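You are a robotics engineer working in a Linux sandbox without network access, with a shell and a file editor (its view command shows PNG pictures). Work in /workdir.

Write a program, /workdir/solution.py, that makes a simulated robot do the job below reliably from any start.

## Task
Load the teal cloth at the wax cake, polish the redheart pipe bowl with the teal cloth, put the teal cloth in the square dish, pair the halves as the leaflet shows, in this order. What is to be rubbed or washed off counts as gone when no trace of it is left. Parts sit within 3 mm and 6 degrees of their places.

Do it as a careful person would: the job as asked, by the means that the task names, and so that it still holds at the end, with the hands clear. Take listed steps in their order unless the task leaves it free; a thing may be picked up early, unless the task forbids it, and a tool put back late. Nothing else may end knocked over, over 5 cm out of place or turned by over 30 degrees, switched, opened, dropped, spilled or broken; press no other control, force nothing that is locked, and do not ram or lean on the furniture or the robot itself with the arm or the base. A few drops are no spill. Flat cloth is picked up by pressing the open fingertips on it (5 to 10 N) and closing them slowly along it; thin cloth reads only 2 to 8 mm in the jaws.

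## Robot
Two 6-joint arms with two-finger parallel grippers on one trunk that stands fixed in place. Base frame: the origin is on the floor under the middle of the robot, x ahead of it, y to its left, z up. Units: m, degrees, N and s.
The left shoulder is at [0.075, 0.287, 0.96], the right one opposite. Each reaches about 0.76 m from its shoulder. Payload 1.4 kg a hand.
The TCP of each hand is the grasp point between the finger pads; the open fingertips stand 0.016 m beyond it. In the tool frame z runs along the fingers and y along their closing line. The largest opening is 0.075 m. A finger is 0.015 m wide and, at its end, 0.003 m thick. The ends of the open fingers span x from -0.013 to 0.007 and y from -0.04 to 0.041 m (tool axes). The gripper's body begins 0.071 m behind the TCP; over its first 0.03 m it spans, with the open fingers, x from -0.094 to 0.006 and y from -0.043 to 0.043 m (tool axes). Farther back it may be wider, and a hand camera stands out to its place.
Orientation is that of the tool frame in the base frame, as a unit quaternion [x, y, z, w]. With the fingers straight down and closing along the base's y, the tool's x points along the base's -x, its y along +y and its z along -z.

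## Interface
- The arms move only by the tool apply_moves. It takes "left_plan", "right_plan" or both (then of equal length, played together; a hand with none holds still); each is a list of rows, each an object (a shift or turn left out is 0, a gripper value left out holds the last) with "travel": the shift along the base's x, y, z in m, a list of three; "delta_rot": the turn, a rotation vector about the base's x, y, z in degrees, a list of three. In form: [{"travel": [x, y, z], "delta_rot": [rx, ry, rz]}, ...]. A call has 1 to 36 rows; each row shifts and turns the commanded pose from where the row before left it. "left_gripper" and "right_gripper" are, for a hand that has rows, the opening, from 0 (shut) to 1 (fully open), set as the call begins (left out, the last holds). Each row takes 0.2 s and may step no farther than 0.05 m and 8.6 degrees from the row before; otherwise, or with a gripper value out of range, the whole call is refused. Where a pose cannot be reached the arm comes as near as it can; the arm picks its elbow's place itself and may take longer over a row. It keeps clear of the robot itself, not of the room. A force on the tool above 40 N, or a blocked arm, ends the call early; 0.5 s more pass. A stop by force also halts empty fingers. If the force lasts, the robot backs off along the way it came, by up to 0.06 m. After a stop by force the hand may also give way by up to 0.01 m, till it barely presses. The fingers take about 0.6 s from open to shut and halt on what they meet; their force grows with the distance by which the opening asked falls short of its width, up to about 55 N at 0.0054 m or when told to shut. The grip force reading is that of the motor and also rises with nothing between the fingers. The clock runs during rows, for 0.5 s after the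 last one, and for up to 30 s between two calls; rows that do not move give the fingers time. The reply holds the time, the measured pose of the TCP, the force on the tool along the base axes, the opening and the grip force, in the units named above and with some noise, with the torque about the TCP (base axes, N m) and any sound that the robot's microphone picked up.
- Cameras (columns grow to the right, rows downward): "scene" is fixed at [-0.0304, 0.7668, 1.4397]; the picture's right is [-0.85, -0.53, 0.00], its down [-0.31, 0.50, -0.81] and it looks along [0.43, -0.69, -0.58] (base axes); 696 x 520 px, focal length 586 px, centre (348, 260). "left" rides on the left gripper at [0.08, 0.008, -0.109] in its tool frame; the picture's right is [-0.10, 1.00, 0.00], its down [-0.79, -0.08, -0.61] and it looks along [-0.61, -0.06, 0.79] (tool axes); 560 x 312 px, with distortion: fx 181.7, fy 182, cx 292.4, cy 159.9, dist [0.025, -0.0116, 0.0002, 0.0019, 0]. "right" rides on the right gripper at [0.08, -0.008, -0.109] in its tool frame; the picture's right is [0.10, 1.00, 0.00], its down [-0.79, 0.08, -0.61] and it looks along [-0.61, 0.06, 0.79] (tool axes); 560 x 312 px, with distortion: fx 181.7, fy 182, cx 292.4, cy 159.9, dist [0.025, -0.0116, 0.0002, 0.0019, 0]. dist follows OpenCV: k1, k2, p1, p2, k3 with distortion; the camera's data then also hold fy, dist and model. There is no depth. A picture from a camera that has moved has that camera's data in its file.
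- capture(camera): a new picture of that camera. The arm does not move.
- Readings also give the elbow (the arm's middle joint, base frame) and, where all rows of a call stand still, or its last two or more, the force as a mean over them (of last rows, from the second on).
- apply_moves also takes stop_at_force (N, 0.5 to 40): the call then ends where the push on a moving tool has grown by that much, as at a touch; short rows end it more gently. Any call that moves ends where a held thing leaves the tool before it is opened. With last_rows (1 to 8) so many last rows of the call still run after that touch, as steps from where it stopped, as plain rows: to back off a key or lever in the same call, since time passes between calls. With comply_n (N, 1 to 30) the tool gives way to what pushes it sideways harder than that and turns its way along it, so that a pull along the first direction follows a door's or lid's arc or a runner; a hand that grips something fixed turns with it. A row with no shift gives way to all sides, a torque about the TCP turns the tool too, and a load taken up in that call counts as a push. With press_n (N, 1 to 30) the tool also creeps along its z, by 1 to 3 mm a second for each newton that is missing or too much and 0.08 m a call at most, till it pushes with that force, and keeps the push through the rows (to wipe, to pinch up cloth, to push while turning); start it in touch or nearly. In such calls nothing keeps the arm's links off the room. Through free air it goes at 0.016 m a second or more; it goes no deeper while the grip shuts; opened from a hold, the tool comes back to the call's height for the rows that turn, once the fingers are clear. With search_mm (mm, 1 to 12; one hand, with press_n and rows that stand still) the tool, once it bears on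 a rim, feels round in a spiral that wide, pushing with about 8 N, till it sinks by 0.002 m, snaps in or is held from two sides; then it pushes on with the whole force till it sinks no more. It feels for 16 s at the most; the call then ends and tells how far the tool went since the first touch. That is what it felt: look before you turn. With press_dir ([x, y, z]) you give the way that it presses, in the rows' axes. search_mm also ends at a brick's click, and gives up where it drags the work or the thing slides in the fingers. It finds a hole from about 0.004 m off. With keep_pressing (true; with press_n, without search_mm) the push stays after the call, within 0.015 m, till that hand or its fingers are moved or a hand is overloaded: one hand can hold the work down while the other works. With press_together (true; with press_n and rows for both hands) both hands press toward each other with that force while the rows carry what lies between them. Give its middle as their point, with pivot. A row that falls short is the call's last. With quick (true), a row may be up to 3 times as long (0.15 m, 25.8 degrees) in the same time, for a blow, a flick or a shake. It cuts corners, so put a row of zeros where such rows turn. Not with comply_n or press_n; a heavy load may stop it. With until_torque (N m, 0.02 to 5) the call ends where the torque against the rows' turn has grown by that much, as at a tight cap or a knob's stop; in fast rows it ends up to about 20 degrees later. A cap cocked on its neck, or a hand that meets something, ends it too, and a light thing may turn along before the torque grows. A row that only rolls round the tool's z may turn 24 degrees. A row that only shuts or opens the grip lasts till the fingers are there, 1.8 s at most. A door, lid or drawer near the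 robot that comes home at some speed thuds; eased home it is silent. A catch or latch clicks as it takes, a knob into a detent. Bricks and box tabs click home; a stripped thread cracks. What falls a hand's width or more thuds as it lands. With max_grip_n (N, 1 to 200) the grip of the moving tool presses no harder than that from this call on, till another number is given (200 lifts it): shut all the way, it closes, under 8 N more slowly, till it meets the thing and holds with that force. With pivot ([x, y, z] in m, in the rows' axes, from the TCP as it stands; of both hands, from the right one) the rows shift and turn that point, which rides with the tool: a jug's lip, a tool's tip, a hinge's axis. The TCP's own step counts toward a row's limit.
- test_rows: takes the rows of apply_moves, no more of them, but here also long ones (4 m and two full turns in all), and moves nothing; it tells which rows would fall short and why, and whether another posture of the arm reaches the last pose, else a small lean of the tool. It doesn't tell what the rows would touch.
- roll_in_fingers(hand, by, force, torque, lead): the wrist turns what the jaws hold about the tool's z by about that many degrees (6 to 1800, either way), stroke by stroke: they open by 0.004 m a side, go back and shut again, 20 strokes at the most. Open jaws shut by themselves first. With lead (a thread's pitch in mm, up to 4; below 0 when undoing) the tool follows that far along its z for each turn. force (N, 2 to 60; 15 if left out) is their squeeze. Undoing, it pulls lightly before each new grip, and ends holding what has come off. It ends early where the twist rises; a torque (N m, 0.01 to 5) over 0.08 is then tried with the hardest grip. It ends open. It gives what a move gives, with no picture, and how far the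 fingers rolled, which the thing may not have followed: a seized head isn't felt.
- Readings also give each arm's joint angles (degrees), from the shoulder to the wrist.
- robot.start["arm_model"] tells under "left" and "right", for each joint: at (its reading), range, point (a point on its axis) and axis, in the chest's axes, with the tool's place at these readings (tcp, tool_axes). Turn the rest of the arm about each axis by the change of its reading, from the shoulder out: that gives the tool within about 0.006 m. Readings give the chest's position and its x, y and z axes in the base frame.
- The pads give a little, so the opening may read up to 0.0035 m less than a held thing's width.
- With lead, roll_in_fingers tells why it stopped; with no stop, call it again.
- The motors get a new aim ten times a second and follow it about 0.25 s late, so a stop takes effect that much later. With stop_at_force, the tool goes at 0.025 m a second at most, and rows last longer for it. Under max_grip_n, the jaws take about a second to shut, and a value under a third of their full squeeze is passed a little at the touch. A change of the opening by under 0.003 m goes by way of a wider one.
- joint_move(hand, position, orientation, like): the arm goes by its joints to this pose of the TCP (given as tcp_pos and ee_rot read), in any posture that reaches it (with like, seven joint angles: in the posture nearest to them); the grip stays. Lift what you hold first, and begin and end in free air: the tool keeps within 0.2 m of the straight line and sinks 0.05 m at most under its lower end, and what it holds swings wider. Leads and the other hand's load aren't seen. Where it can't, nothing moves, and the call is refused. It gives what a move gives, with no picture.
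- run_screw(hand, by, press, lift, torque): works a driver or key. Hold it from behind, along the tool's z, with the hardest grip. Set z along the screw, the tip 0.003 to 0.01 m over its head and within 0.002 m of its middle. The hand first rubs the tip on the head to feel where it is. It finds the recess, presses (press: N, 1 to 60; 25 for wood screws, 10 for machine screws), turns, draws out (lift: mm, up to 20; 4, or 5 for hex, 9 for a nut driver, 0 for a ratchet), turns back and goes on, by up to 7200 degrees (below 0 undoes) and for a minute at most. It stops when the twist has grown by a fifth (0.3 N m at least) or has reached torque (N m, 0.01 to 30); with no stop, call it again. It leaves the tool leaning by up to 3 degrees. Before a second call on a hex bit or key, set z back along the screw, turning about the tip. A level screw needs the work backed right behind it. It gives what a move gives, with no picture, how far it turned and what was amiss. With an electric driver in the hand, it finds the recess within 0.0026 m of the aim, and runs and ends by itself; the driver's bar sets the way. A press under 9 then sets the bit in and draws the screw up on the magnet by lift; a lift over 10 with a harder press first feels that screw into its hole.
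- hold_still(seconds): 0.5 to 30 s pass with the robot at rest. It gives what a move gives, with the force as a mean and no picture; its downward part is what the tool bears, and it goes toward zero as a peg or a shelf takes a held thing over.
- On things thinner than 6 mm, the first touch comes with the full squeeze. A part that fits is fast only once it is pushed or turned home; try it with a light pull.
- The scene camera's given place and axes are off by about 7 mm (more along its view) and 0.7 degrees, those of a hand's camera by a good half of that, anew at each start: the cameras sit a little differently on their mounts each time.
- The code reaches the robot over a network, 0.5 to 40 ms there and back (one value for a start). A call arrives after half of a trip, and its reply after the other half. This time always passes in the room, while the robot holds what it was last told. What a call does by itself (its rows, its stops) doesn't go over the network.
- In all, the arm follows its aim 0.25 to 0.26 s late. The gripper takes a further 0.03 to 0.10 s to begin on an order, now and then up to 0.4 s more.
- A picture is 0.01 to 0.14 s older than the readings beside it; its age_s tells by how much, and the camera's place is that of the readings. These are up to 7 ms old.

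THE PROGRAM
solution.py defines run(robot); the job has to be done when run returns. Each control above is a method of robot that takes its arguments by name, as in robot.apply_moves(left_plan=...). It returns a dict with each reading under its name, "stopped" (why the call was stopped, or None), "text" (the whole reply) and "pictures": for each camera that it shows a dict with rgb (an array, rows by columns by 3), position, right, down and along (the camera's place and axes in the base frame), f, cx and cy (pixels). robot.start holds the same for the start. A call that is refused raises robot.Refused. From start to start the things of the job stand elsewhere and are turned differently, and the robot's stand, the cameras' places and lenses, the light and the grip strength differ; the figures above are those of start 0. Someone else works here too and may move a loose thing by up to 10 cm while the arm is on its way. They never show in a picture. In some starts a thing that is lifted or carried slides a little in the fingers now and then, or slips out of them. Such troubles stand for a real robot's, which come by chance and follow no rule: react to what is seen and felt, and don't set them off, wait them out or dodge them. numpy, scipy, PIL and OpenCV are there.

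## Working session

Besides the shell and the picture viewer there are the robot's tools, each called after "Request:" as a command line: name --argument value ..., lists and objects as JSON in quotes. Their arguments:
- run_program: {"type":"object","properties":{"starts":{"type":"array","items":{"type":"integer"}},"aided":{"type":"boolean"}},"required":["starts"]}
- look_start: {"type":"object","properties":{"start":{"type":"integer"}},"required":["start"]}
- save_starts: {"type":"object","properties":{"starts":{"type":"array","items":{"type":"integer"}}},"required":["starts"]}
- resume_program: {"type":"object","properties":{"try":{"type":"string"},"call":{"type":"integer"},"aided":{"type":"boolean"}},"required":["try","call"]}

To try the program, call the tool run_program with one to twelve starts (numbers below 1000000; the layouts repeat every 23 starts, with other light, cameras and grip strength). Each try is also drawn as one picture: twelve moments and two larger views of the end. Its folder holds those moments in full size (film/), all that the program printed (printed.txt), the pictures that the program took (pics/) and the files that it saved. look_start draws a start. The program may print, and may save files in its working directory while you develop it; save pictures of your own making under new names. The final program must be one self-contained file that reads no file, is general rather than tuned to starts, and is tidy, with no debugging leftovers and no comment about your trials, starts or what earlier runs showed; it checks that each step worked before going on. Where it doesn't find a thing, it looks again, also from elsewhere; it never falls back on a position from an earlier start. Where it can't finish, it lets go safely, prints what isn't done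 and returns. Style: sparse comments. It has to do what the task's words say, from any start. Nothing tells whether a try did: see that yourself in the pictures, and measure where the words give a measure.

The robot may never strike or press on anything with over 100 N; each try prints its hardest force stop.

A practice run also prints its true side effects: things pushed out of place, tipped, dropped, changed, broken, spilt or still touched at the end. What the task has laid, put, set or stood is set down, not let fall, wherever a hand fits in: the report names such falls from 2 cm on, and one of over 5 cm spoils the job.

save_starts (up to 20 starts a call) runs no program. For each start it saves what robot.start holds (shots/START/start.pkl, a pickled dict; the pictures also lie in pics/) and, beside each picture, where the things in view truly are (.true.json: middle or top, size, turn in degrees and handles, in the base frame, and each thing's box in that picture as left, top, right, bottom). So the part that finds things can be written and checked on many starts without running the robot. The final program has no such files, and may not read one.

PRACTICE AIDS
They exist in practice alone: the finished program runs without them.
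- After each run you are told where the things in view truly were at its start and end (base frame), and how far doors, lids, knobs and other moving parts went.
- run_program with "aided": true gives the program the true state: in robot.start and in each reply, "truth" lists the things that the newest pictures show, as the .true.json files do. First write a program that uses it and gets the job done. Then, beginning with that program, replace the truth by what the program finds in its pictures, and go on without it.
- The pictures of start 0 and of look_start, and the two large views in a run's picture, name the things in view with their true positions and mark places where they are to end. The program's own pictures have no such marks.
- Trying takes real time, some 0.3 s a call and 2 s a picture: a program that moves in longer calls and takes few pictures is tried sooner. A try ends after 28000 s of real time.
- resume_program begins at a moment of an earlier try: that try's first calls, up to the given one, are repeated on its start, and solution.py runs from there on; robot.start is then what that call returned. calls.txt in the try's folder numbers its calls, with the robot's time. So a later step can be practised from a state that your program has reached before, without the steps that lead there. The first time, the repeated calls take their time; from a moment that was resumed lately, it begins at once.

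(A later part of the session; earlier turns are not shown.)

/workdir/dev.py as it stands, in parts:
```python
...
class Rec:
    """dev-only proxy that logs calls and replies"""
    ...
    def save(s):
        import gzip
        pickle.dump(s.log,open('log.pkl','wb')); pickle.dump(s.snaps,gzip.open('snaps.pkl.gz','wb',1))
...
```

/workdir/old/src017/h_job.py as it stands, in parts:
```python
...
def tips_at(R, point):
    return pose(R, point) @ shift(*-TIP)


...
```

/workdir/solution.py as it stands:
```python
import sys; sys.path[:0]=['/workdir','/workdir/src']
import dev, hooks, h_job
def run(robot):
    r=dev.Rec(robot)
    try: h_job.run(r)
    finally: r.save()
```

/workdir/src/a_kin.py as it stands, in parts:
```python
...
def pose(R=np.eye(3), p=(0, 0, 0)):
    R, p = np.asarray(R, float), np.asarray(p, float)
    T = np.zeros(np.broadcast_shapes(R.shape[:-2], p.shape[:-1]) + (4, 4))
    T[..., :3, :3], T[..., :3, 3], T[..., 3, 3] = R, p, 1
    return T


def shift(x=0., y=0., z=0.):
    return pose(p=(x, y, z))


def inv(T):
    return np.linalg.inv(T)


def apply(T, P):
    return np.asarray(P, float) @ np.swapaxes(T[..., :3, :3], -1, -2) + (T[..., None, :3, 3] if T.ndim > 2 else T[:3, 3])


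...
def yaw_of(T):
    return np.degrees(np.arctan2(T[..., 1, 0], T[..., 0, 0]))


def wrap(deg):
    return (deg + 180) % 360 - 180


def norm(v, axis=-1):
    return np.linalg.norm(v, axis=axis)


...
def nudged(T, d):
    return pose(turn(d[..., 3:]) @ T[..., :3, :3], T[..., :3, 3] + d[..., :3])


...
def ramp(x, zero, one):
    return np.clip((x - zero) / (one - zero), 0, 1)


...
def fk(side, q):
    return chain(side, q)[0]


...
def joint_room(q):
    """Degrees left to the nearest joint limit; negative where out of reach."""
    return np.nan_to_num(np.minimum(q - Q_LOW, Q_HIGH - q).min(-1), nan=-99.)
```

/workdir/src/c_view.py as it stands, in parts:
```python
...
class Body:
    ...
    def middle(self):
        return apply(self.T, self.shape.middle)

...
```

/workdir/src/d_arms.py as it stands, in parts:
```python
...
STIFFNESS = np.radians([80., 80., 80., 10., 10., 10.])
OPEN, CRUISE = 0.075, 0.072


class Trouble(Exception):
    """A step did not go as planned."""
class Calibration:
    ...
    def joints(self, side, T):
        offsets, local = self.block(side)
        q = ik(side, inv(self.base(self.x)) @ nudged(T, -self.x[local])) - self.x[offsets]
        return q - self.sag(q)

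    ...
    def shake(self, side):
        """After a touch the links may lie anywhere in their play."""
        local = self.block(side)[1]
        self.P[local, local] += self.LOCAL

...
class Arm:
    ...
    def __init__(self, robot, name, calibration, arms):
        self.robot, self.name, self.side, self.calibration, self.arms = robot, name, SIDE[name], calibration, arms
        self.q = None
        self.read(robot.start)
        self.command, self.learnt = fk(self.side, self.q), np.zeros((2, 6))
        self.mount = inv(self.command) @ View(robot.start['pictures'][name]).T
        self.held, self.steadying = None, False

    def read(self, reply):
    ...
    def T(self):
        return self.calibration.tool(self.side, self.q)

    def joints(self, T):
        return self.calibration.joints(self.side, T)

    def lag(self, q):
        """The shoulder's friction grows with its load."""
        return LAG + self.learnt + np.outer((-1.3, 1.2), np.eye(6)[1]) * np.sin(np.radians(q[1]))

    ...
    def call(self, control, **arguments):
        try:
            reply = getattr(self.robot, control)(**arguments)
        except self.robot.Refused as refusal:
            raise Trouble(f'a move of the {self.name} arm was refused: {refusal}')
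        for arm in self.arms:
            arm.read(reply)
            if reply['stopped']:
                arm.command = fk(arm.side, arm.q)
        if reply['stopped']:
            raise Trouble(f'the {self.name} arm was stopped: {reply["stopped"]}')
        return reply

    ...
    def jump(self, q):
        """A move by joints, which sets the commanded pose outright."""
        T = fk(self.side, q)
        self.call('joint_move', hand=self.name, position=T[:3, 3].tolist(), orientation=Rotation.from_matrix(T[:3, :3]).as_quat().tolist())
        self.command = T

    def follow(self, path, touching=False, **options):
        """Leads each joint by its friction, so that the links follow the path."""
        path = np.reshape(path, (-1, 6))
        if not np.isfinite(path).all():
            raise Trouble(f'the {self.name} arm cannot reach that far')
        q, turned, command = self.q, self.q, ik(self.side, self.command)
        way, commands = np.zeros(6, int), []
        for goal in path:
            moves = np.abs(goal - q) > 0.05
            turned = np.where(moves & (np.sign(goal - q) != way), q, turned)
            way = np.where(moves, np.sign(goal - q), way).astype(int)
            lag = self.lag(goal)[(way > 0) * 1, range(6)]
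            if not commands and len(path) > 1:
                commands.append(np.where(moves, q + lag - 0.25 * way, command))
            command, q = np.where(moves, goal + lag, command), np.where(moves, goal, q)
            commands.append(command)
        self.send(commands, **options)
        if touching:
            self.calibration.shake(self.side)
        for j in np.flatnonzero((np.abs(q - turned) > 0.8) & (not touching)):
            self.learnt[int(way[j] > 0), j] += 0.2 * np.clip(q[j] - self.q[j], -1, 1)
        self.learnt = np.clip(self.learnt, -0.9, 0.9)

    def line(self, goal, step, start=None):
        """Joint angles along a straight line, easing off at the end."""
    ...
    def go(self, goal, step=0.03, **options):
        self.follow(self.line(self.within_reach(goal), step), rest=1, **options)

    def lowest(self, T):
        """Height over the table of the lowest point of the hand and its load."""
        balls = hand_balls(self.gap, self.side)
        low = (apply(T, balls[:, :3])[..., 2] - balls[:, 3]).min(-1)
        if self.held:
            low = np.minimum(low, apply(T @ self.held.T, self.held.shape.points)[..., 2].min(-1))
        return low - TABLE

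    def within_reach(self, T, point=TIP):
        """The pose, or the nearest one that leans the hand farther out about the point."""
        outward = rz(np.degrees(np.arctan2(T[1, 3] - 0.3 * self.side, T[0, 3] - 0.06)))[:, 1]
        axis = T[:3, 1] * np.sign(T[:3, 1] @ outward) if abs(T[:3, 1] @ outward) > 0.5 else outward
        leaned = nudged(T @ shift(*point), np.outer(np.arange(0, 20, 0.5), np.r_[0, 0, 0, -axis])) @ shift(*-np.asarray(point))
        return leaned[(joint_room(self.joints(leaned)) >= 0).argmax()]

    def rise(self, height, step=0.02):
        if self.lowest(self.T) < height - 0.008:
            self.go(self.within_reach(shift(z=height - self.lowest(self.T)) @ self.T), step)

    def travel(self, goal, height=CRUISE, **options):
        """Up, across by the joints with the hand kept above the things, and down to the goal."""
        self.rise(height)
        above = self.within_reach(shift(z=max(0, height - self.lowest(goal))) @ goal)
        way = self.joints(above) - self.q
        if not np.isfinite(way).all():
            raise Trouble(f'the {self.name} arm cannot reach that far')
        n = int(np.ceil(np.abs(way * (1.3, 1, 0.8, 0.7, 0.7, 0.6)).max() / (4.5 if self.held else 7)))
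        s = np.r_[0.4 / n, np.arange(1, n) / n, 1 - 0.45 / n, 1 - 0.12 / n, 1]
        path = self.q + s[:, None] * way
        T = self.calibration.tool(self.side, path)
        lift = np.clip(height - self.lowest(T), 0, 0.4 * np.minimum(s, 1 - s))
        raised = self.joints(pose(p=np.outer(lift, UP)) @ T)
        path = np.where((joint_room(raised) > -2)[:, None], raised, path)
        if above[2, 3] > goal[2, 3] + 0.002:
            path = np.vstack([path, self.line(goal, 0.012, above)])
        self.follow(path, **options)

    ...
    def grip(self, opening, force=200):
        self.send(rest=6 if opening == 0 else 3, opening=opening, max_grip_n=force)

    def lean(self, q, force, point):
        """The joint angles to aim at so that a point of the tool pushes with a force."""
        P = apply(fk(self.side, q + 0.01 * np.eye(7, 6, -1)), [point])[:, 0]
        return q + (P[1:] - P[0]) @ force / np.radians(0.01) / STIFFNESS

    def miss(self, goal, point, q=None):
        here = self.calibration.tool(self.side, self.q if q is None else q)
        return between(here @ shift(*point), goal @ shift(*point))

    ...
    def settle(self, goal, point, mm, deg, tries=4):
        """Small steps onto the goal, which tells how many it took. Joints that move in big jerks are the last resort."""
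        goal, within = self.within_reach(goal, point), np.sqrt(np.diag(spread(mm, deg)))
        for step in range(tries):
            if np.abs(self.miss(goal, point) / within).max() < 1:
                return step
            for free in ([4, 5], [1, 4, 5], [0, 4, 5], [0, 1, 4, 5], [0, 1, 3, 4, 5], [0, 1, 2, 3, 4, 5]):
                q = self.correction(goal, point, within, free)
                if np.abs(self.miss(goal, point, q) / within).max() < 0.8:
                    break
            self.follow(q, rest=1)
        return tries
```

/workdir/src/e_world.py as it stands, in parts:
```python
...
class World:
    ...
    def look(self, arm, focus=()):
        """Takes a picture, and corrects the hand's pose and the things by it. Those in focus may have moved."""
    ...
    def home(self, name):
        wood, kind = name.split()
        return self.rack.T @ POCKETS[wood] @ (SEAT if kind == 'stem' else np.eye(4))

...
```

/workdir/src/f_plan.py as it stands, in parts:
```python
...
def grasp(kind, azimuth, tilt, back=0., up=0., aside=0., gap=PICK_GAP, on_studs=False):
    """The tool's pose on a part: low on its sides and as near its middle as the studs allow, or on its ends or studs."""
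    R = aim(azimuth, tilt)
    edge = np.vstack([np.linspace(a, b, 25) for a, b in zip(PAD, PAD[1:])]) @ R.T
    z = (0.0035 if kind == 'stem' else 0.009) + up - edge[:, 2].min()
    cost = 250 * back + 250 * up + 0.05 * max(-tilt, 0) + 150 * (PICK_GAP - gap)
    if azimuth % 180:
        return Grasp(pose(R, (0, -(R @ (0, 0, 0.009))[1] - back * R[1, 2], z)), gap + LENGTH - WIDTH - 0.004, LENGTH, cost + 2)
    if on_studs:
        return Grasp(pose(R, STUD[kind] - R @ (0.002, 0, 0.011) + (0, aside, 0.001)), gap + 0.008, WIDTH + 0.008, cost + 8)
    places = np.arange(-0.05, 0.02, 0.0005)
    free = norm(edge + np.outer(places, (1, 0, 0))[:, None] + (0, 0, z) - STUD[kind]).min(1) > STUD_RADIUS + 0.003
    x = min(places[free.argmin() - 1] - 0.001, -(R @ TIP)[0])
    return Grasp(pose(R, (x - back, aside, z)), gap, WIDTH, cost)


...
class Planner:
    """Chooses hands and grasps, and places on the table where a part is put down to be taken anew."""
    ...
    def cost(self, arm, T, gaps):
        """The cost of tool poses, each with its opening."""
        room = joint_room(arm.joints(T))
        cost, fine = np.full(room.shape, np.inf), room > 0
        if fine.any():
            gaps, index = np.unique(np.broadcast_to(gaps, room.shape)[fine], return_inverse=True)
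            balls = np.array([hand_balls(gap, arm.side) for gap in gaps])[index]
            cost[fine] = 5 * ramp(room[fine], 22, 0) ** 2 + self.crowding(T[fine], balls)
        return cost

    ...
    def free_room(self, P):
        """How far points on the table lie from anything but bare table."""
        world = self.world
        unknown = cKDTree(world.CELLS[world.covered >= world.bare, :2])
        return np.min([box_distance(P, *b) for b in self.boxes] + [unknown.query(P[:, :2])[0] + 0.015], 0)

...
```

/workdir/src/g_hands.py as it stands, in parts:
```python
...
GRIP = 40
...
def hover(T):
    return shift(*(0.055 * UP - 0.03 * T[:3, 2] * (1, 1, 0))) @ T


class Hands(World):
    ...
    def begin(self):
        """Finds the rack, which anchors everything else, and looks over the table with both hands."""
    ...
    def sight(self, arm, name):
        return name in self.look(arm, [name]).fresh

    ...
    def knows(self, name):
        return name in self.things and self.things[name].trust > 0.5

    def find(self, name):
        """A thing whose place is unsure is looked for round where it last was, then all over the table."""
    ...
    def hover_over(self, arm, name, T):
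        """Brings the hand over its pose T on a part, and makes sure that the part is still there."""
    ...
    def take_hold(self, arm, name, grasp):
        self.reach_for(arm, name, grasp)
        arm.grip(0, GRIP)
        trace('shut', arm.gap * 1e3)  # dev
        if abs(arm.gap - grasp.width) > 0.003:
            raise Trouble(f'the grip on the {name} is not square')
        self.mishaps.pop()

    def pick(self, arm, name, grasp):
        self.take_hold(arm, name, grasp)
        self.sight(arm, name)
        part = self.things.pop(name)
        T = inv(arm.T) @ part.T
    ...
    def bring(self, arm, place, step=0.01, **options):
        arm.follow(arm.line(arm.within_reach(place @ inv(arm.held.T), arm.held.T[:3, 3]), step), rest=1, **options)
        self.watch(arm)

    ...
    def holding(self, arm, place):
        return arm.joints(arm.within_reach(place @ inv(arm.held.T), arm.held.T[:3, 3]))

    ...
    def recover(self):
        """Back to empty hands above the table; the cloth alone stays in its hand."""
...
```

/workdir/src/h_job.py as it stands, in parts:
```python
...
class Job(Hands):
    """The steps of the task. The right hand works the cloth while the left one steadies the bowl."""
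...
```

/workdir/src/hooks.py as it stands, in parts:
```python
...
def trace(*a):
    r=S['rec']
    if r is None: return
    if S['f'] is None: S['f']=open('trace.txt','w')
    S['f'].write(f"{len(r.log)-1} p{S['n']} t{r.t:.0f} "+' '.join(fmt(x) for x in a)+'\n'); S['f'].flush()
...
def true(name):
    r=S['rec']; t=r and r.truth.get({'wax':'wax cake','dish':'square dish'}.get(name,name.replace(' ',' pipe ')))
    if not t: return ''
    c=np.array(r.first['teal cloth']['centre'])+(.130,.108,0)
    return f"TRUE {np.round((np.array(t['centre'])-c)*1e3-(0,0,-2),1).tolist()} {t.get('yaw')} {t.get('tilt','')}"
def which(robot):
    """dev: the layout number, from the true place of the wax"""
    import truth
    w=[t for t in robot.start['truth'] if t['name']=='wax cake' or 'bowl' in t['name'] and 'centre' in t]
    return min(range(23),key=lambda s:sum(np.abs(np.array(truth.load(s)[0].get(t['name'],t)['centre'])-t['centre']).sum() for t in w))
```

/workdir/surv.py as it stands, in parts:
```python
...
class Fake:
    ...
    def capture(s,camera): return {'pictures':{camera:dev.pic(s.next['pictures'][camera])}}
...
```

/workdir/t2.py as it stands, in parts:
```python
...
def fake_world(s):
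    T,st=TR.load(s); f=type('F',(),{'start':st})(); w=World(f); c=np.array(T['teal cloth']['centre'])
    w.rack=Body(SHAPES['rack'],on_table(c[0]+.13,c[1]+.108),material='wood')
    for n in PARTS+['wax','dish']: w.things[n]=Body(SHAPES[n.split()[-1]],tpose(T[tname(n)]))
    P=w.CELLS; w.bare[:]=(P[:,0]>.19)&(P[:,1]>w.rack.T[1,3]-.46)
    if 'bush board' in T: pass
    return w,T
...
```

View /workdir/v/a.jpg

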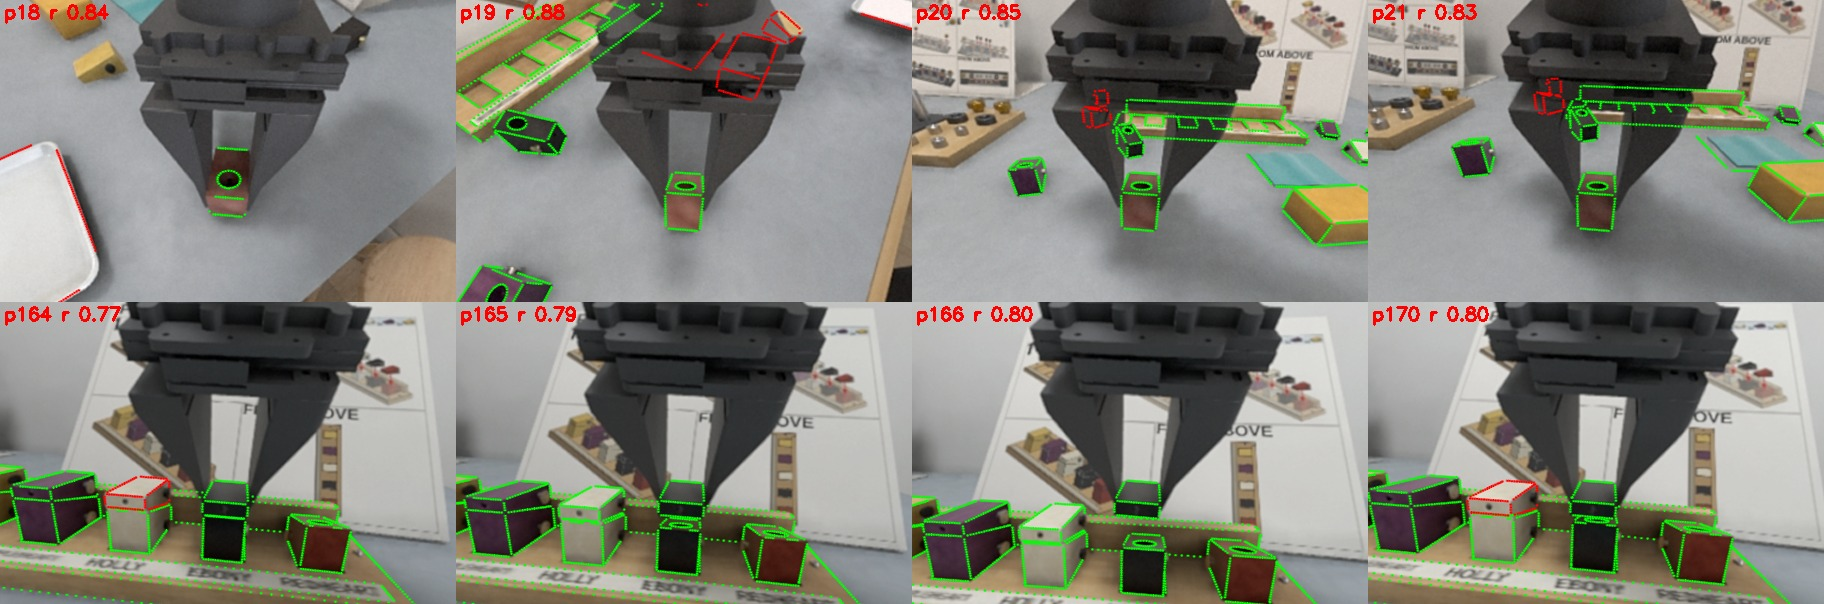

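```bash
cd /workdir
python3 - <<'E'
import re
def sub(f,a,b,n=1):
    s=open(f).read(); assert s.count(a)>=1,(f,a); assert n!=1 or s.count(a)==1,(f,a,s.count(a)); open(f,'w').write(s.replace(a,b))
f='src/d_arms.py'
sub(f,"OPEN, CRUISE = 0.075, 0.072\n","OPEN, CRUISE = 0.075, 0.072\n# With the elbow straighter than this, the arm steers badly and its force reading soars.\nBENT = 44\n")
sub(f,"self.held, self.steadying = None, False","self.held, self.steadying, self.astray = None, False, False")
sub(f,"                arm.command = fk(arm.side, arm.q)\n","                arm.command, arm.astray = fk(arm.side, arm.q), True\n")
sub(f,"""        self.call('joint_move', hand=self.name, position=T[:3, 3].tolist(), orientation=Rotation.from_matrix(T[:3, :3]).as_quat().tolist())
""","""        self.astray = False
        self.call('joint_move', hand=self.name, position=T[:3, 3].tolist(), orientation=Rotation.from_matrix(T[:3, :3]).as_quat().tolist())
""")
sub(f,"""            self.calibration.shake(self.side)
        for j""","""            self.calibration.shake(self.side)
        elif self.q[2] > BENT and np.abs(np.clip(self.q, *(command - self.lag(self.q)[::-1])) - self.q).max() > 1.8:
            self.astray = True
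        for j""")
sub(f,'''    def within_reach(self, T, point=TIP):
        """The pose, or the nearest one that leans the hand farther out about the point."""
''','''    def within_reach(self, T, aloft=False):
        """The pose, or the nearest one that leans the hand farther out. With a load or aloft, the elbow is kept bent."""
        point = self.held.T[:3, 3] if self.held else TIP
''')
sub(f,'''        leaned = nudged(T @ shift(*point), np.outer(np.arange(0, 20, 0.5), np.r_[0, 0, 0, -axis])) @ shift(*-np.asarray(point))
        return leaned[(joint_room(self.joints(leaned)) >= 0).argmax()]
''','''        leaned = nudged(T @ shift(*point), np.outer(np.arange(0, 20, 0.25), np.r_[0, 0, 0, -axis])) @ shift(*-point)
        q = self.joints(leaned)
        bent = ramp(np.nan_to_num(q[:, 2]), 0, BENT if aloft or self.held else 1)
        return leaned[((joint_room(q) >= 0) * bent).argmax()]
''')
sub(f,"""            self.go(self.within_reach(shift(z=height - self.lowest(self.T)) @ self.T), step)
""","""            self.go(self.within_reach(shift(z=height - self.lowest(self.T)) @ self.T, True), step)
""")
sub(f,"""        above = self.within_reach(shift(z=max(0, height - self.lowest(goal))) @ goal)
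""","""        if self.astray:
            trace('RESYNC', self.name)  # dev
            self.jump(self.q)
        goal = self.within_reach(goal, True)
        above = self.within_reach(shift(z=max(0, height - self.lowest(goal))) @ goal, True)
""")
sub(f,"""        path = np.where((joint_room(raised) > -2)[:, None], raised, path)
""","""        swung = path + np.outer(np.degrees(lift / 0.5), (0, -1, 0, 1, 0, 0))
        path = np.where(((joint_room(raised) > -2) & (raised[:, 2] > BENT - 1))[:, None], raised, swung)
""")
sub(f,"goal, within = self.within_reach(goal, point), np","goal, within = self.within_reach(goal), np")
f='src/g_hands.py'
sub(f,"arm.follow(arm.line(arm.within_reach(place @ inv(arm.held.T), arm.held.T[:3, 3]), step), rest=1, **options)","arm.go(place @ inv(arm.held.T), step, **options)")
sub(f,"arm.within_reach(place @ inv(arm.held.T), arm.held.T[:3, 3]))","arm.within_reach(place @ inv(arm.held.T)))")
sub(f,"""        trace('shut', arm.gap * 1e3)  # dev
""","""        trace('shut', arm.gap * 1e3)  # dev
        if grasp.width == WIDTH and 0.005 < arm.gap - WIDTH < 0.01:
            arm.grip(arm.gap + 0.01)
            clear = shift(*-0.0045 * self.things[name].T[:3, 0]) @ arm.T
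            arm.go(clear, 0.003)
            arm.settle(clear, TIP, (1.5, 1.5, 1.8), 3, 2)
            arm.grip(0, GRIP)
            trace('shut again', arm.gap * 1e3, arm.miss(clear, TIP))  # dev
""")
f='src/f_plan.py'
sub(f,"> STUD_RADIUS + 0.003\n","> STUD_RADIUS + 0.004\n")
sub(f,"""        room = joint_room(arm.joints(T))
""","""        q = arm.joints(T)
        room = joint_room(q)
""")
sub(f,"cost[fine] = 5 * ramp(room[fine], 22, 0) ** 2 + self","cost[fine] = 5 * ramp(room[fine], 22, 0) ** 2 + 2.5 * ramp(q[fine][:, 2], BENT + 14, BENT - 10) + self")
E
grep -n "within_reach" src/*.py; cat t3.py; cat exp.py | head -30
```

```text
src/d_arms.py:196:        self.follow(self.line(self.within_reach(goal), step), rest=1, **options)
src/d_arms.py:206:    def within_reach(self, T, aloft=False):
src/d_arms.py:218:            self.go(self.within_reach(shift(z=height - self.lowest(self.T)) @ self.T, True), step)
src/d_arms.py:226:        goal = self.within_reach(goal, True)
src/d_arms.py:227:        above = self.within_reach(shift(z=max(0, height - self.lowest(goal))) @ goal, True)
src/d_arms.py:270:        goal, within = self.within_reach(goal), np.sqrt(np.diag(spread(mm, deg)))
src/g_hands.py:224:        return arm.joints(arm.within_reach(place @ inv(arm.held.T)))
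src/g_hands.py:293:        T, pull = arm.within_reach(shift(z=-0.003) @ T), 1.5 * way / norm(way)
src/g_hands.py:294:        path = [arm.lean(arm.joints(arm.within_reach(shift(z=z) @ T)), -push * UP, TIP) for z, push in ((0.005, 0), (0.002, 0), (0, 1), (0, 2), (0, 3))]
from top import *
ims=[]
for s,n,gone in ((11,'boxwood bowl',PARTS[1:5]),(12,'purpleheart stem',PARTS[:6]+PARTS[7:]),(19,'holly bowl',PARTS[:2]),(18,'purpleheart stem',PARTS[:6]+PARTS[7:])):
    w,T=fake_world(s)
    for g in gone: w.things[g].T=w.home(g)
    t=time.time(); p=Planner(w,[n]); arm,poke,way=p.drag(w.things[n],GRASPS[n.split()[1]][0]); G=w.things[n].T@poke
    q=arm.joints(G); B=hand_balls(0,arm.side)
    print(s,arm.name,'way',way*1e3,'q',q,'tip',apply(poke,TIP)*1e3,'cost',p.cost(arm,G[None],0),'low',(apply(G,B[:,:3])[:,2]-B[:,3]-TABLE)[-8:]*1e3,f'{time.time()-t:.1f}s')
    ims.append(plan_view(w,T,str(s),[apply(G,P) for P in hand_pieces(0)]+[P+way for P in w.things[n].pieces()])[:400])
save(ims,2)
import sys; sys.path[:0]=['/workdir','/workdir/src']
from a_kin import *
import dev
np.set_printoptions(precision=2,suppress=True,linewidth=200)
class X:
    def __init__(s,robot):
        s.r=dev.Rec(robot); s.last=robot.start
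        s.cmd={h:s.T(h) for h in SIDE}
    def T(s,h): return pose(Rotation.from_quat(s.last[h+'_ee_rot']).as_matrix(),s.last[h+'_tcp_pos'])
    def q(s,h): return ik(SIDE[h],s.T(h))
    def play(s,paths,still=0,**kw):
        n=max(len(p) for p in paths.values())
        rows={}
        for h,p in paths.items():
            rs=[]
            for T in p:
                rs.append({'travel':(T[:3,3]-s.cmd[h][:3,3]).tolist(),'delta_rot':rotvec(T[:3,:3]@s.cmd[h][:3,:3].T).tolist()}); s.cmd[h]=T
            rows[h+'_plan']=rs+[{}]*(n+still-len(rs))
        for i in range(0,n+still,36):
            s.last=s.r.apply_moves(**{k:v[i:i+36] for k,v in rows.items()},**kw)
        return s.last
    def go(s,step=.035,still=0,**kw):
        paths={}
        for h in SIDE:
            if h in kw:
                T=kw.pop(h); A=s.cmd[h]
                n=int(max(1,np.ceil(norm(T[:3,3]-A[:3,3])/step),np.ceil(norm(rotvec(T@inv(A)))/8)))
                paths[h]=blend(A,T,np.arange(1,n+1)/n)
        return s.play(paths,still,**kw)
    def cap(s,*hs):
```

```bash
cd /workdir && cat top.py | head -30; cat > lean.py <<'E'
from top import *
for s in range(23):
    w,T=fake_world(s); out=[]
    for wood in WOODS:
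        G=w.home(wood+' stem')@grasp('stem',0,52).T; best=[]
        for arm in w.arms:
            c=w.home(wood+' stem')
            L=np.arange(0,20,.25); q=arm.joints(c@pose(ry(-L))@grasp('stem',0,52).T)
            best.append([L[(np.nan_to_num(q[:,2])>e).argmax()] if (np.nan_to_num(q[:,2])>e).any() else 99 for e in (24,38,44)])
        out.append(min(best))
    print(s,(w.rack.T[:2,3]*1e3).round(),max(out))
E
python3 lean.py
```

```text
"""top.py STARTS: plan views of the true layouts"""
from t2 import *
def plan_view(w,T=None,label='',extra=()):
    im=np.full((560,760,3),235,np.uint8); px=lambda P: np.rint(np.stack([(0.55-P[...,1])*700,(0.9-P[...,0])*700],-1)).astype(np.int32)
    col={'wood':(60,170,220),'purple':(140,40,130),'pale':(255,255,255),'dark':(30,30,30),'red':(40,40,200)}
    for side in (1,-1):
        for r in (.66,.72): cv2.circle(im,tuple(px(np.array([.06,.3*side])).tolist()),int(r*700),(190,190,190),1)
    for n,b in [('rack',w.rack)]+list(w.things.items()):
        for P in b.pieces():
            h=cv2.convexHull(px(P)); cv2.fillConvexPoly(im,h,col.get(WOODS.get(n.split()[0],'wood')) if n!='dish' else (220,220,220)); cv2.polylines(im,[h],True,(0,0,0))
        if n in PARTS: cv2.putText(im,n.split()[1][0],tuple((px(b.middle)+(14,-10)).tolist()),0,.45,(255,0,0),1)
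    for n,t in (T or {}).items():
        if n not in [tname(k) for k in w.things] and 'size' in t and t['centre'][0]>.15:
            h=px(apply(on_table(*t['centre'][:2],t.get('yaw',0)),rectangle((-t['size'][0]/2,t['size'][0]/2),(-t['size'][1]/2,t['size'][1]/2),0))); cv2.polylines(im,[h],True,(0,140,0))
    for P in extra: cv2.polylines(im,[cv2.convexHull(px(P))],True,(0,0,255))
    cv2.putText(im,label,(5,25),0,.8,(0,0,255),2); return im
if __name__=='__main__':
    ims=[]
    for s in map(int,sys.argv[1:]):
        w,T=fake_world(s); ims.append(plan_view(w,T,str(s))[:430])
    save(ims,2)
0 [585. 110.] [np.float64(0.0), np.float64(0.0), np.float64(0.0)]
1 [635.  60.] [np.float64(3.25), np.float64(5.75), np.float64(7.5)]
2 [635.  10.] [np.float64(2.25), np.float64(4.5), np.float64(6.25)]
3 [585. 110.] [np.float64(0.0), np.float64(0.0), np.float64(0.0)]
4 [585.  60.] [np.float64(0.0), np.float64(0.0), np.float64(0.0)]
5 [585.  10.] [np.float64(0.0), np.float64(0.0), np.float64(0.0)]
6 [635. -40.] [np.float64(0.5), np.float64(3.0), np.float64(4.5)]
7 [585. 110.] [np.float64(0.0), np.float64(0.0), np.float64(0.0)]
8 [585.  10.] [np.float64(0.0), np.float64(0.0), np.float64(0.0)]
9 [585.  10.] [np.float64(0.0), np.float64(0.0), np.float64(0.0)]
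10 [585.  10.] [np.float64(0.0), np.float64(0.0), np.float64(0.0)]
11 [635.  10.] [np.float64(2.25), np.float64(4.5), np.float64(6.25)]
12 [635. 160.] [np.float64(0.0), np.float64(1.25), np.float64(2.75)]
13 [585.  60.] [np.float64(0.0), np.float64(0.0), np.float64(0.0)]
14 [585. -40.] [np.float64(0.0), np.float64(0.0), np.float64(0.0)]
15 [585.  10.] [np.float64(0.0), np.float64(0.0), np.float64(0.0)]
16 [585.  10.] [np.float64(0.0), np.float64(0.0), np.float64(0.0)]
17 [585.  60.] [np.float64(0.0), np.float64(0.0), np.float64(0.0)]
18 [585.  60.] [np.float64(0.0), np.float64(0.0), np.float64(0.0)]
19 [585. 110.] [np.float64(0.0), np.float64(0.0), np.float64(0.0)]
20 [635. -40.] [np.float64(0.5), np.float64(3.0), np.float64(4.5)]
21 [635.  60.] [np.float64(3.25), np.float64(5.75), np.float64(7.5)]
22 [585.  60.] [np.float64(0.0), np.float64(0.0), np.float64(0.0)]
```

```bash
cd /workdir && python3 - <<'E'
def sub(f,a,b,n=1):
    s=open(f).read(); assert s.count(a)==1,(f,a,s.count(a)); open(f,'w').write(s.replace(a,b))
sub('src/d_arms.py','''        leaned = nudged(T @ shift(*point), np.outer(np.arange(0, 20, 0.25), np.r_[0, 0, 0, -axis])) @ shift(*-point)
        q = self.joints(leaned)
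        bent = ramp(np.nan_to_num(q[:, 2]), 0, BENT if aloft or self.held else 1)
        return leaned[((joint_room(q) >= 0) * bent).argmax()]
''','''        leans = np.arange(0, 20, 0.25)
        leaned = nudged(T @ shift(*point), np.outer(leans, np.r_[0, 0, 0, -axis])) @ shift(*-point)
        q = self.joints(leaned)
        worth = np.minimum(q[:, 2], BENT if aloft or self.held else 0) - 4.5 * np.maximum(leans - 5, 0)
        return leaned[np.where(joint_room(q) >= 0, worth, -np.inf).argmax()]
''')
E
cat > x_drag.py <<'E'
import sys; sys.path[:0]=['/workdir','/workdir/src']
import dev, hooks
from h_job import *
def run(robot):
    r=dev.Rec(robot)
    try:
        j=Job(r); j.begin()
        names=[n for n in PARTS if 'stem' in n and j.knows(n)]
        def room(n):
            p=Planner(j,[n]); m=j.things[n].middle
            return min(p.free_room(m[None])[0],.12)-abs(min(norm(m[:2]-(.06,.3*s)) for s in (1,-1))-.5)*.3
        name=max(names,key=room)
        k=0
        for tilt,roll,push,d in ((50,0,3,0),(50,0,3,180),(50,0,3,90),(50,0,1.5,-90),(62,45,3,90),(62,45,3,-90),(62,90,3,90),(62,90,3,-90),(62,45,3,0),(62,45,3,180),(62,45,6,0),(62,45,6,180)):
          try:
            part=j.find(name); arm=j.left if part.middle[1]>0 else j.right
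            az=np.degrees(np.arctan2(part.middle[1]-.3*arm.side,part.middle[0]-.06))
            pt=apply(part.T,(0,0,.0155))
            poke=inv(part.T)@tips_at(aim(az,tilt)@rz(roll),pt+.003*UP)
            way=.025*(part.T[:3,:3]@rz(d)[:,0])
            planned=j.hover_over(arm,name,poke); before=true(name); c0=np.array(r.truth[name.replace(' ',' pipe ')]['centre'])
            for height in (0.02, 0.007):
                arm.go(shift(z=height) @ j.things[name].T @ poke, 0.01, opening=0, max_grip_n=GRIP)
                j.sight(arm, name)
                T = j.things[name].T @ poke
                arm.settle(shift(z=height) @ T, TIP, (2, 2, 3), 4)
            T, pull = arm.within_reach(shift(z=-0.003) @ T), push/2 * way / norm(way)
            path = [arm.lean(arm.joints(arm.within_reach(shift(z=z) @ T)), -p*push/3 * UP, TIP) for z, p in ((0.005, 0), (0.002, 0), (0, 1), (0, 2), (0, 3))]
            arm.follow(path,touching=True,rest=1); m0=-arm.miss(T,TIP)[:3]
            path = [arm.lean(arm.joints(shift(*s * way) @ T), pull - push * UP, TIP) for s in np.linspace(0, 1, 8)]
            arm.follow(path, touching=True, rest=1); m1=-arm.miss(T,TIP)[:3]
            j.sight(arm,name)
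            c1=np.array(r.truth[name.replace(' ',' pipe ')]['centre']); R=part.T[:3,:3]
            trace('X',name,tilt,roll,push,d,'rel yaw',wrap(yaw_of(part.T)-az),'touch',m0@R*1e3,'tip',(m1-m0)@R*1e3,'part',(c1-c0)@R*1e3,true(name)[-12:])
            j.things[name].T=shift(*c1-c0)@planned
            arm.go(hover(arm.T), 0.012); arm.grip(OPEN); j.sight(arm, name)
          except Trouble as e:
            trace('X TROUBLE',e); j.recover()
    finally: r.save()
E
cp solution.py driver.py; cp x_drag.py solution.py
```

```text
(no output)
```

Request:
run_program --starts '[12,3]' --aided true

```text
start 12: the program ran to its end; ended at 292 s after 196 calls; force stops 0; side effects: none; picture: runs/019_start12/film.png
truly, at the start (base frame, m): teal cloth middle [0.505, 0.052, 0.742], its own corners [[0.458, 0.099, 0.742], [0.467, 0.0, 0.742], [0.551, 0.005, 0.742], [0.542, 0.105, 0.742]], 100% lying open; wax cake middle [0.42, -0.044, 0.755], turned 75.0 degrees; redheart pipe bowl middle [0.464, -0.251, 0.757], turned 37.0 degrees; square dish top [0.3, -0.188, 0.744], turned 104.0 degrees; boxwood pipe bowl middle [0.421, 0.173, 0.757], turned 136.0 degrees; boxwood pipe stem middle [0.427, -0.163, 0.745], turned 19.0 degrees; purpleheart pipe bowl middle [0.412, 0.502, 0.757], turned -149.0 degrees; purpleheart pipe stem middle [0.737, 0.016, 0.745], turned -2.0 degrees; holly pipe bowl middle [0.496, 0.341, 0.757], turned 173.0 degrees; holly pipe stem middle [0.559, -0.05, 0.745], turned 11.0 degrees; ebony pipe bowl middle [0.426, 0.316, 0.757], turned -175.0 degrees; ebony pipe stem middle [0.651, -0.163, 0.745], turned 3.0 degrees; redheart pipe stem middle [0.689, -0.088, 0.745], turned 1.0 degrees; square dish middle [0.3, -0.188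, 0.748], turned 104.0 degrees
truly, at the end (base frame, m): teal cloth middle [0.505, 0.052, 0.742], its own corners [[0.458, 0.099, 0.742], [0.467, 0.0, 0.742], [0.551, 0.005, 0.742], [0.542, 0.105, 0.742]], 100% lying open; wax cake middle [0.42, 0.001, 0.755], turned 85.0 degrees; redheart pipe bowl middle [0.464, -0.251, 0.757], turned 37.0 degrees; square dish top [0.3, -0.188, 0.744], turned 104.0 degrees; boxwood pipe bowl middle [0.421, 0.173, 0.757], turned 136.0 degrees; boxwood pipe stem middle [0.427, -0.163, 0.745], turned 19.0 degrees; purpleheart pipe bowl middle [0.412, 0.502, 0.757], turned -149.0 degrees; purpleheart pipe stem middle [0.737, 0.016, 0.745], turned -2.0 degrees; holly pipe bowl middle [0.496, 0.341, 0.757], turned 173.0 degrees; holly pipe stem middle [0.589, -0.038, 0.745], turned 13.0 degrees; ebony pipe bowl middle [0.426, 0.316, 0.757], turned -175.0 degrees; ebony pipe stem middle [0.651, -0.163, 0.745], turned 3.0 degrees; redheart pipe stem middle [0.689, -0.088, 0.745], turned 1.0 degrees; square dish middle [0.3, -0.188, 0.748], turned 104.0 degrees; small drill bush middle [0.475, 0.539, 0.758], turned -90.0 degrees; small drill bush middle [0.475, 0.581, 0.758], turned -90.0 degrees

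start 3: the program ran to its end; ended at 275 s after 189 calls; force stops 0; side effects: none; picture: runs/019_start3/film.png
truly, at the start (base frame, m): teal cloth middle [0.455, 0.002, 0.742], its own corners [[0.408, 0.049, 0.742], [0.417, -0.05, 0.742], [0.501, -0.044, 0.742], [0.492, 0.055, 0.742]], 100% lying open; wax cake middle [0.36, -0.096, 0.755], turned -39.0 degrees; redheart pipe bowl middle [0.565, -0.293, 0.757], turned 61.0 degrees; square dish top [0.242, -0.234, 0.744], turned -108.0 degrees; boxwood pipe bowl middle [0.476, 0.182, 0.757], turned 43.0 degrees; boxwood pipe stem middle [0.421, -0.231, 0.745], turned 8.0 degrees; purpleheart pipe bowl middle [0.33, 0.284, 0.757], turned 176.0 degrees; purpleheart pipe stem middle [0.58, -0.125, 0.745], turned -4.0 degrees; holly pipe bowl middle [0.507, 0.393, 0.757], turned -114.0 degrees; holly pipe stem middle [0.445, -0.141, 0.745], turned 0.0 degrees; ebony pipe bowl middle [0.431, 0.267, 0.757], turned 46.0 degrees; ebony pipe stem middle [0.681, -0.127, 0.745], turned 26.0 degrees; redheart pipe stem middle [0.565, -0.212, 0.745], turned -21.0 degrees; square dish middle [0.242, -0.234, 0.748], turned -108.0 degrees; small drill bush middle [0.425, 0.489, 0.758], turned -90.0 degrees; small drill bush middle [0.465, 0.489, 0.758], turned -90.0 degrees
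truly, at the end (base frame, m): teal cloth middle [0.455, 0.002, 0.742], its own corners [[0.408, 0.049, 0.742], [0.417, -0.05, 0.742], [0.501, -0.044, 0.742], [0.492, 0.055, 0.742]], 100% lying open; wax cake middle [0.36, -0.096, 0.755], turned -39.0 degrees; redheart pipe bowl middle [0.56, -0.309, 0.757], turned 63.0 degrees; square dish top [0.242, -0.234, 0.744], turned -108.0 degrees; boxwood pipe bowl middle [0.476, 0.182, 0.757], turned 43.0 degrees; boxwood pipe stem middle [0.412, -0.247, 0.745], turned 1.0 degrees; purpleheart pipe bowl middle [0.33, 0.284, 0.757], turned 176.0 degrees; purpleheart pipe stem middle [0.58, -0.125, 0.745], turned -4.0 degrees; holly pipe bowl middle [0.507, 0.393, 0.757], turned -114.0 degrees; holly pipe stem middle [0.448, -0.136, 0.745], turned -1.0 degrees; ebony pipe bowl middle [0.431, 0.267, 0.757], turned 46.0 degrees; ebony pipe stem middle [0.681, -0.127, 0.745], turned 26.0 degrees; redheart pipe stem middle [0.6, -0.242, 0.745], turned -6.0 degrees; small drill bush middle [0.425, 0.489, 0.758], turned -90.0 degrees; small drill bush middle [0.425, 0.531, 0.758], turned -90.0 degrees; small drill bush middle [0.465, 0.489, 0.758], turned -90.0 degrees
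```

```bash
cd /workdir && cp driver.py solution.py; grep -h " X \|RESYNC" runs/019_start12/trace.txt runs/019_start3/trace.txt | cut -c1-170
```

```text
44 p18 t69 X holly stem 50 0 3 0 rel yaw -14.79 touch [-1.5 1.1 2.1] tip [29.3 0.3 1.4] part [24.7 1.6 -0.1] 5.0] 11.0 15
56 p23 t87 X holly stem 50 0 3 180 rel yaw -13.82 touch [-1.8 0.3 1.6] tip [-38.2 -2.7 -13.8] part [-8.2 -0.5 0.0] 5.0] 11.0 15
69 p28 t106 X holly stem 50 0 3 90 rel yaw -13.62 touch [-0.2 0.2 2.2] tip [-9.1 31.1 -15.0] part [3.9 9.4 -0.0] 5.0] 13.0 15
83 p33 t125 X holly stem 50 0 1.50 -90 rel yaw -12.66 touch [-1.1 0.3 1.9] tip [-0.1 -31.4 -3.0] part [1.4 -7.5 -0.0] 5.0] 11.0 15
99 p38 t148 X holly stem 62 45 3 90 rel yaw -14.40 touch [5.7 5.4 21.1] tip [-2.8 35.2 -3.9] part [0.0 0.0 0.0] 5.0] 11.0 15
116 p43 t172 X holly stem 62 45 3 -90 rel yaw -14.40 touch [0.2 -0.3 2.2] tip [-2.6 -38.1 -8.9] part [1.0 -0.2 -0.0] 5.0] 11.0 15
133 p48 t196 X holly stem 62 90 3 90 rel yaw -12.77 touch [-0.5 -1.1 1.0] tip [-3.5 32.0 -4.2] part [0.9 3.9 4.0] 9.0] 17.0 29
146 p53 t216 X holly stem 62 90 3 -90 rel yaw -11.96 touch [-1.9 0.1 -1.1] tip [-1.7 -38.7 -7.7] part [0.0 0.0 0.0] 5.0] 13.0 15
160 p58 t237 X holly stem 62 45 3 0 rel yaw -12.33 touch [-2.2 0.4 -0.7] tip [31.0 -0.3 5.2] part [1.0 -0.2 -0.0] 5.0] 13.0 13
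173 p63 t257 X holly stem 62 45 3 180 rel yaw -13.05 touch [-1.9 -0.9 -1.0] tip [-33.5 -0.4 -12.8] part [0.0 0.0 0.0] 5.0] 13.0 15
189 p68 t279 X holly stem 62 45 6 0 rel yaw -14.49 touch [-1.7 -1.6 -1.7] tip [33.4 0.7 8.3] part [6.3 0.8 12.0] 7.0] 13.0 16
195 p70 t289 X TROUBLE the holly stem has moved
42 p18 t67 X redheart stem 50 0 3 0 rel yaw -28.48 touch [-1.2 -0.4 2.7] tip [29.3 3.5 0.9] part [25.7 5.5 0.0] .0] -20.0 15
54 p23 t83 X redheart stem 50 0 3 180 rel yaw -27.95 touch [-1.1 -0.8 2.4] tip [-36.6 -0.9 -12.5] part [-6.3 -0.3 0.0] .0] -20.0 15
67 p28 t100 X redheart stem 50 0 3 90 rel yaw -28.23 touch [-0.2 0.3 2.7] tip [-12.3 27.2 -14.8] part [1.7 3.9 0.0] .0] -19.0 15
81 p33 t117 X redheart stem 50 0 1.50 -90 rel yaw -26.79 touch [-1.2 -0.6 3.0] tip [-2.6 -31.9 -7.4] part [0.4 -4.1 -0.0] .0] -21.0 15
94 p38 t136 X redheart stem 62 45 3 90 rel yaw -28.83 touch [-1.6 -0.4 2.1] tip [-7.8 20.6 -14.3] part [2.9 -7.4 -0.0] .0] -19.0 15
107 p43 t154 X redheart stem 62 45 3 -90 rel yaw -26.65 touch [-1.2 1.2 2.3] tip [-1.0 -33.9 -9.7] part [0.0 0.0 0.0] .0] -19.0 15
120 p48 t172 X redheart stem 62 90 3 90 rel yaw -26.39 touch [-0.4 0.1 2.1] tip [-5.5 31.3 -4.5] part [1.2 2.5 3.0] .0] -14.0 24
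133 p53 t191 X redheart stem 62 90 3 -90 rel yaw -24.99 touch [0.0 -1.1 2.0] tip [0.9 -27.6 -1.5] part [0.0 0.0 0.0] .0] -19.0 15
147 p58 t213 X redheart stem 62 45 3 0 rel yaw -25.47 touch [-1.2 -0.3 1.1] tip [33.8 1.0 7.2] part [5.4 -0.3 11.0] .0] -19.0 14
160 p63 t232 X redheart stem 62 45 3 180 rel yaw -25.69 touch [-1.2 0.7 2.9] tip [-35.1 -0.4 -14.7] part [-1.3 0.6 0.0] .0] -19.0 15
173 p68 t252 X redheart stem 62 45 6 0 rel yaw -25.48 touch [-4.3 3.0 0.7] tip [37.8 -5.6 4.9] part [5.4 -0.2 10.0] .0] -19.0 11
186 p73 t271 X redheart stem 62 45 6 180 rel yaw -25.48 touch [-3.1 2.4 1.0] tip [-33.3 -2.9 -13.9] part [5.6 -12.9 -0.0] 5.0] -6.0 15
```

```bash
cd /workdir; grep -h "DRAG" runs/018_start12/trace.txt runs/018_start11/trace.txt | sed 's/DRAG [a-z]* [a-z]* //' | awk 'NR<=3||NR>=22' | cut -c1-170; cat t2.py | head -40
```

```text
555 p204 t935 right [-38.9 -38.9 0.0] [-15.0 -0.0 14.3] [24886.6 85518.8 40427.8 -8.1 -9.4 -77.7] TRUE [102.0, -144.0, 5.0] -2.0 15
584 p215 t991 right [-56.6 -56.6 0.0] [-15.0 -0.0 14.3] [24420.1 83921.4 43387.6 -9.0 -8.6 -77.7] TRUE [102.0, -144.0, 5.0] -2.0 15
598 p220 t1025 right [-30.6 -73.9 0.0] [-15.0 0.0 14.3] [22340.8 83210.6 45299.4 -10.5 0.4 -72.9] TRUE [96.0, -144.0, 5.0] 4.0 15
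838 p298 t1488 right [-30.6 -73.9 0.0] [-15.0 -0.0 14.3] [22088.2 85243.2 41106.7 -8.5 0.8 -73.0] TRUE [99.0, -146.0, 5.0] 4.0 15
856 p303 t1523 right [-56.6 -56.6 0.0] [-15.0 -0.0 14.3] [21971.6 84842.4 42021.1 -9.1 0.8 -73.1] TRUE [99.0, -146.0, 5.0] 4.0 15
869 p307 t1551 right [-30.6 -73.9 0.0] [-15.0 0.0 14.3] [22043.4 83750.8 42165.3 -3.1 0.8 -87.6] TRUE [93.0, -146.0, 5.0] 10.0 15
881 p311 t1574 right [-30.6 -73.9 0.0] [-8.0 -0.0 16.2] [23677.5 80476.1 46103.0 -3.6 -7.5 -78.1] TRUE [85.0, -154.0, 5.0] 17.0 15
892 p315 t1595 right [-56.6 -56.6 0.0] [-15.0 -0.0 14.3] [25749.1 76246.5 49852.1 -3.1 3.7 34.1] TRUE [75.0, -165.0, 5.0] 19.0 15
904 p319 t1620 right [-30.6 -73.9 0.0] [-8.0 -0.0 16.2] [24768.8 77836.5 45386.0 -0.7 4.8 19.6] TRUE [69.0, -169.0, 5.0] 19.0 15
334 p113 t577 left [-80.0 0.0 0.0] [4.1 0.0 30.5] [-2881.7 75476.6 45598.3 -1.3 -9.4 9.4] TRUE [138.0, 228.0, 17.0] 22.0 0
from surv import *
from f_plan import *
import time
def fake_world(s):
    T,st=TR.load(s); f=type('F',(),{'start':st})(); w=World(f); c=np.array(T['teal cloth']['centre'])
    w.rack=Body(SHAPES['rack'],on_table(c[0]+.13,c[1]+.108),material='wood')
    for n in PARTS+['wax','dish']: w.things[n]=Body(SHAPES[n.split()[-1]],tpose(T[tname(n)]))
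    P=w.CELLS; w.bare[:]=(P[:,0]>.19)&(P[:,1]>w.rack.T[1,3]-.46)
    if 'bush board' in T: pass
    return w,T
if __name__=='__main__':
  for s in map(int,sys.argv[1:]):
    w,T=fake_world(s); o=[]; t=time.time()
    for n in PARTS:
        wood,kind=n.split(); home=w.rack.T@POCKETS[wood]@(SEAT if kind=='stem' else np.eye(4)); txt=n[:3]+kind[0].upper()
        for leg in range(5):
            p=Planner(w,[n,wood+' bowl'] if kind=='stem' else [n]); r=p.route_home(kind,w.things[n].T,home)
            if not np.isfinite(r.cost): txt+=' NONE'; break
            arm,g,to,last,total=r; G=g.T
            if leg==0: txt+=f'[{total:.0f}]'
            txt+=f" {arm.name[0]}{'E' if g.width>.04 else '+' if G[0,0]<0 else '-'}{np.degrees(np.arcsin(G[2,0]*-1)):.0f}{'S' if .03<g.width<.04 else ''}{'n' if g.gap<.05 else ''}"; w.things[n].T=to
            if last: break
        w.things[n].T=home; o+=[txt] if 'NONE' in txt or float(txt.split('[')[1].split(']')[0])>23 or 'E' in txt or 'n' in txt else []
    print(s,f'{time.time()-t:.0f}s',' | '.join(o))
```

```bash
cd /workdir && cat > x_drag.py <<'E'
import sys; sys.path[:0]=['/workdir','/workdir/src']
import dev, hooks
from h_job import *
def run(robot):
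    r=dev.Rec(robot)
    try:
        j=Job(r); j.begin()
        far=hooks.which(robot)==12
        if far: name='purpleheart stem'; V=((64,-75,3,180,-.015),(64,-75,3,225,-.015),(64,-75,3,205,-.010),(64,-75,7,205,-.015),(64,-75,1.2,205,-.015),(62,-50,3,205,-.015),(60,-30,3,205,-.015),(58,0,3,205,-.015))
        else: name='redheart stem'; V=((50,0,3,180,0),(50,0,1.2,180,0),(50,0,7,180,0),(50,0,3,0,-.005),(56,0,3,180,0),(56,15,3,180,0),(56,0,3,225,0),(56,0,3,180,-.012))
        for tilt,roll,push,d,x0 in V:
          try:
            part=j.find(name); arm=j.left if part.middle[1]>0.1 else j.right
            az=np.degrees(np.arctan2(part.middle[1]-.3*arm.side,part.middle[0]-.06))
            pt=apply(part.T,(x0,0,.0155+x0*.274))
            poke=inv(part.T)@tips_at(aim(az,tilt)@rz(roll),pt+.003*UP)
            if joint_room(arm.joints(shift(z=-.003)@part.T@poke))<0: trace('X out of reach',tilt,roll,x0); continue
            way=.03*(part.T[:3,:3]@rz(d)[:,0])
            planned=j.hover_over(arm,name,poke); C=lambda: r.truth[name.replace(' ',' pipe ')]; c0=np.array(C()['centre'])
            for height in (0.02, 0.007):
                arm.go(shift(z=height) @ j.things[name].T @ poke, 0.01, opening=0, max_grip_n=GRIP)
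                j.sight(arm, name)
                T = j.things[name].T @ poke
                arm.settle(shift(z=height) @ T, TIP, (2, 2, 3), 4)
            T, pull = arm.within_reach(shift(z=-0.003) @ T), push/2 * way / norm(way)
            path = [arm.lean(arm.joints(arm.within_reach(shift(z=z) @ T)), -p*push/3 * UP, TIP) for z, p in ((0.005, 0), (0.002, 0), (0, 1), (0, 2), (0, 3))]
            arm.follow(path,touching=True,rest=1); o=[]; R=part.T[:3,:3]
            for a,b in ((0,0),(0,.2),(.2,.4),(.4,.6),(.6,.8),(.8,1)):
                if b: arm.follow([arm.lean(arm.joints(shift(*s * way) @ T), pull - push * UP, TIP) for s in np.linspace(a, b, 3)[1:]], touching=True)
                j.look(arm) if b==0 else r.capture(camera=arm.name)
                m=(apply(arm.T,TIP)-part.T[:3,3])@R*1e3; c=(np.array(C()['centre'])-c0)@R*1e3
                o.append(f"tip {m[0]:.0f},{m[1]:.0f},{m[2]:.0f} p {c[0]:.0f},{c[1]:.0f} {C().get('yaw'):.0f}/{C().get('tilt')} |")
            arm.go(hover(arm.T), 0.012); arm.grip(OPEN); j.things[name].trust=.3; j.sight(arm, name)
            trace('X',tilt,roll,push,d,x0*1e3,'elbow',arm.joints(T)[2],*o,(np.array(C()['centre'])-c0)@R*1e3)
          except Trouble as e:
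            trace('X TROUBLE',e); j.recover()
    finally: r.save()
E
cp x_drag.py solution.py
```

```text
(no output)
```

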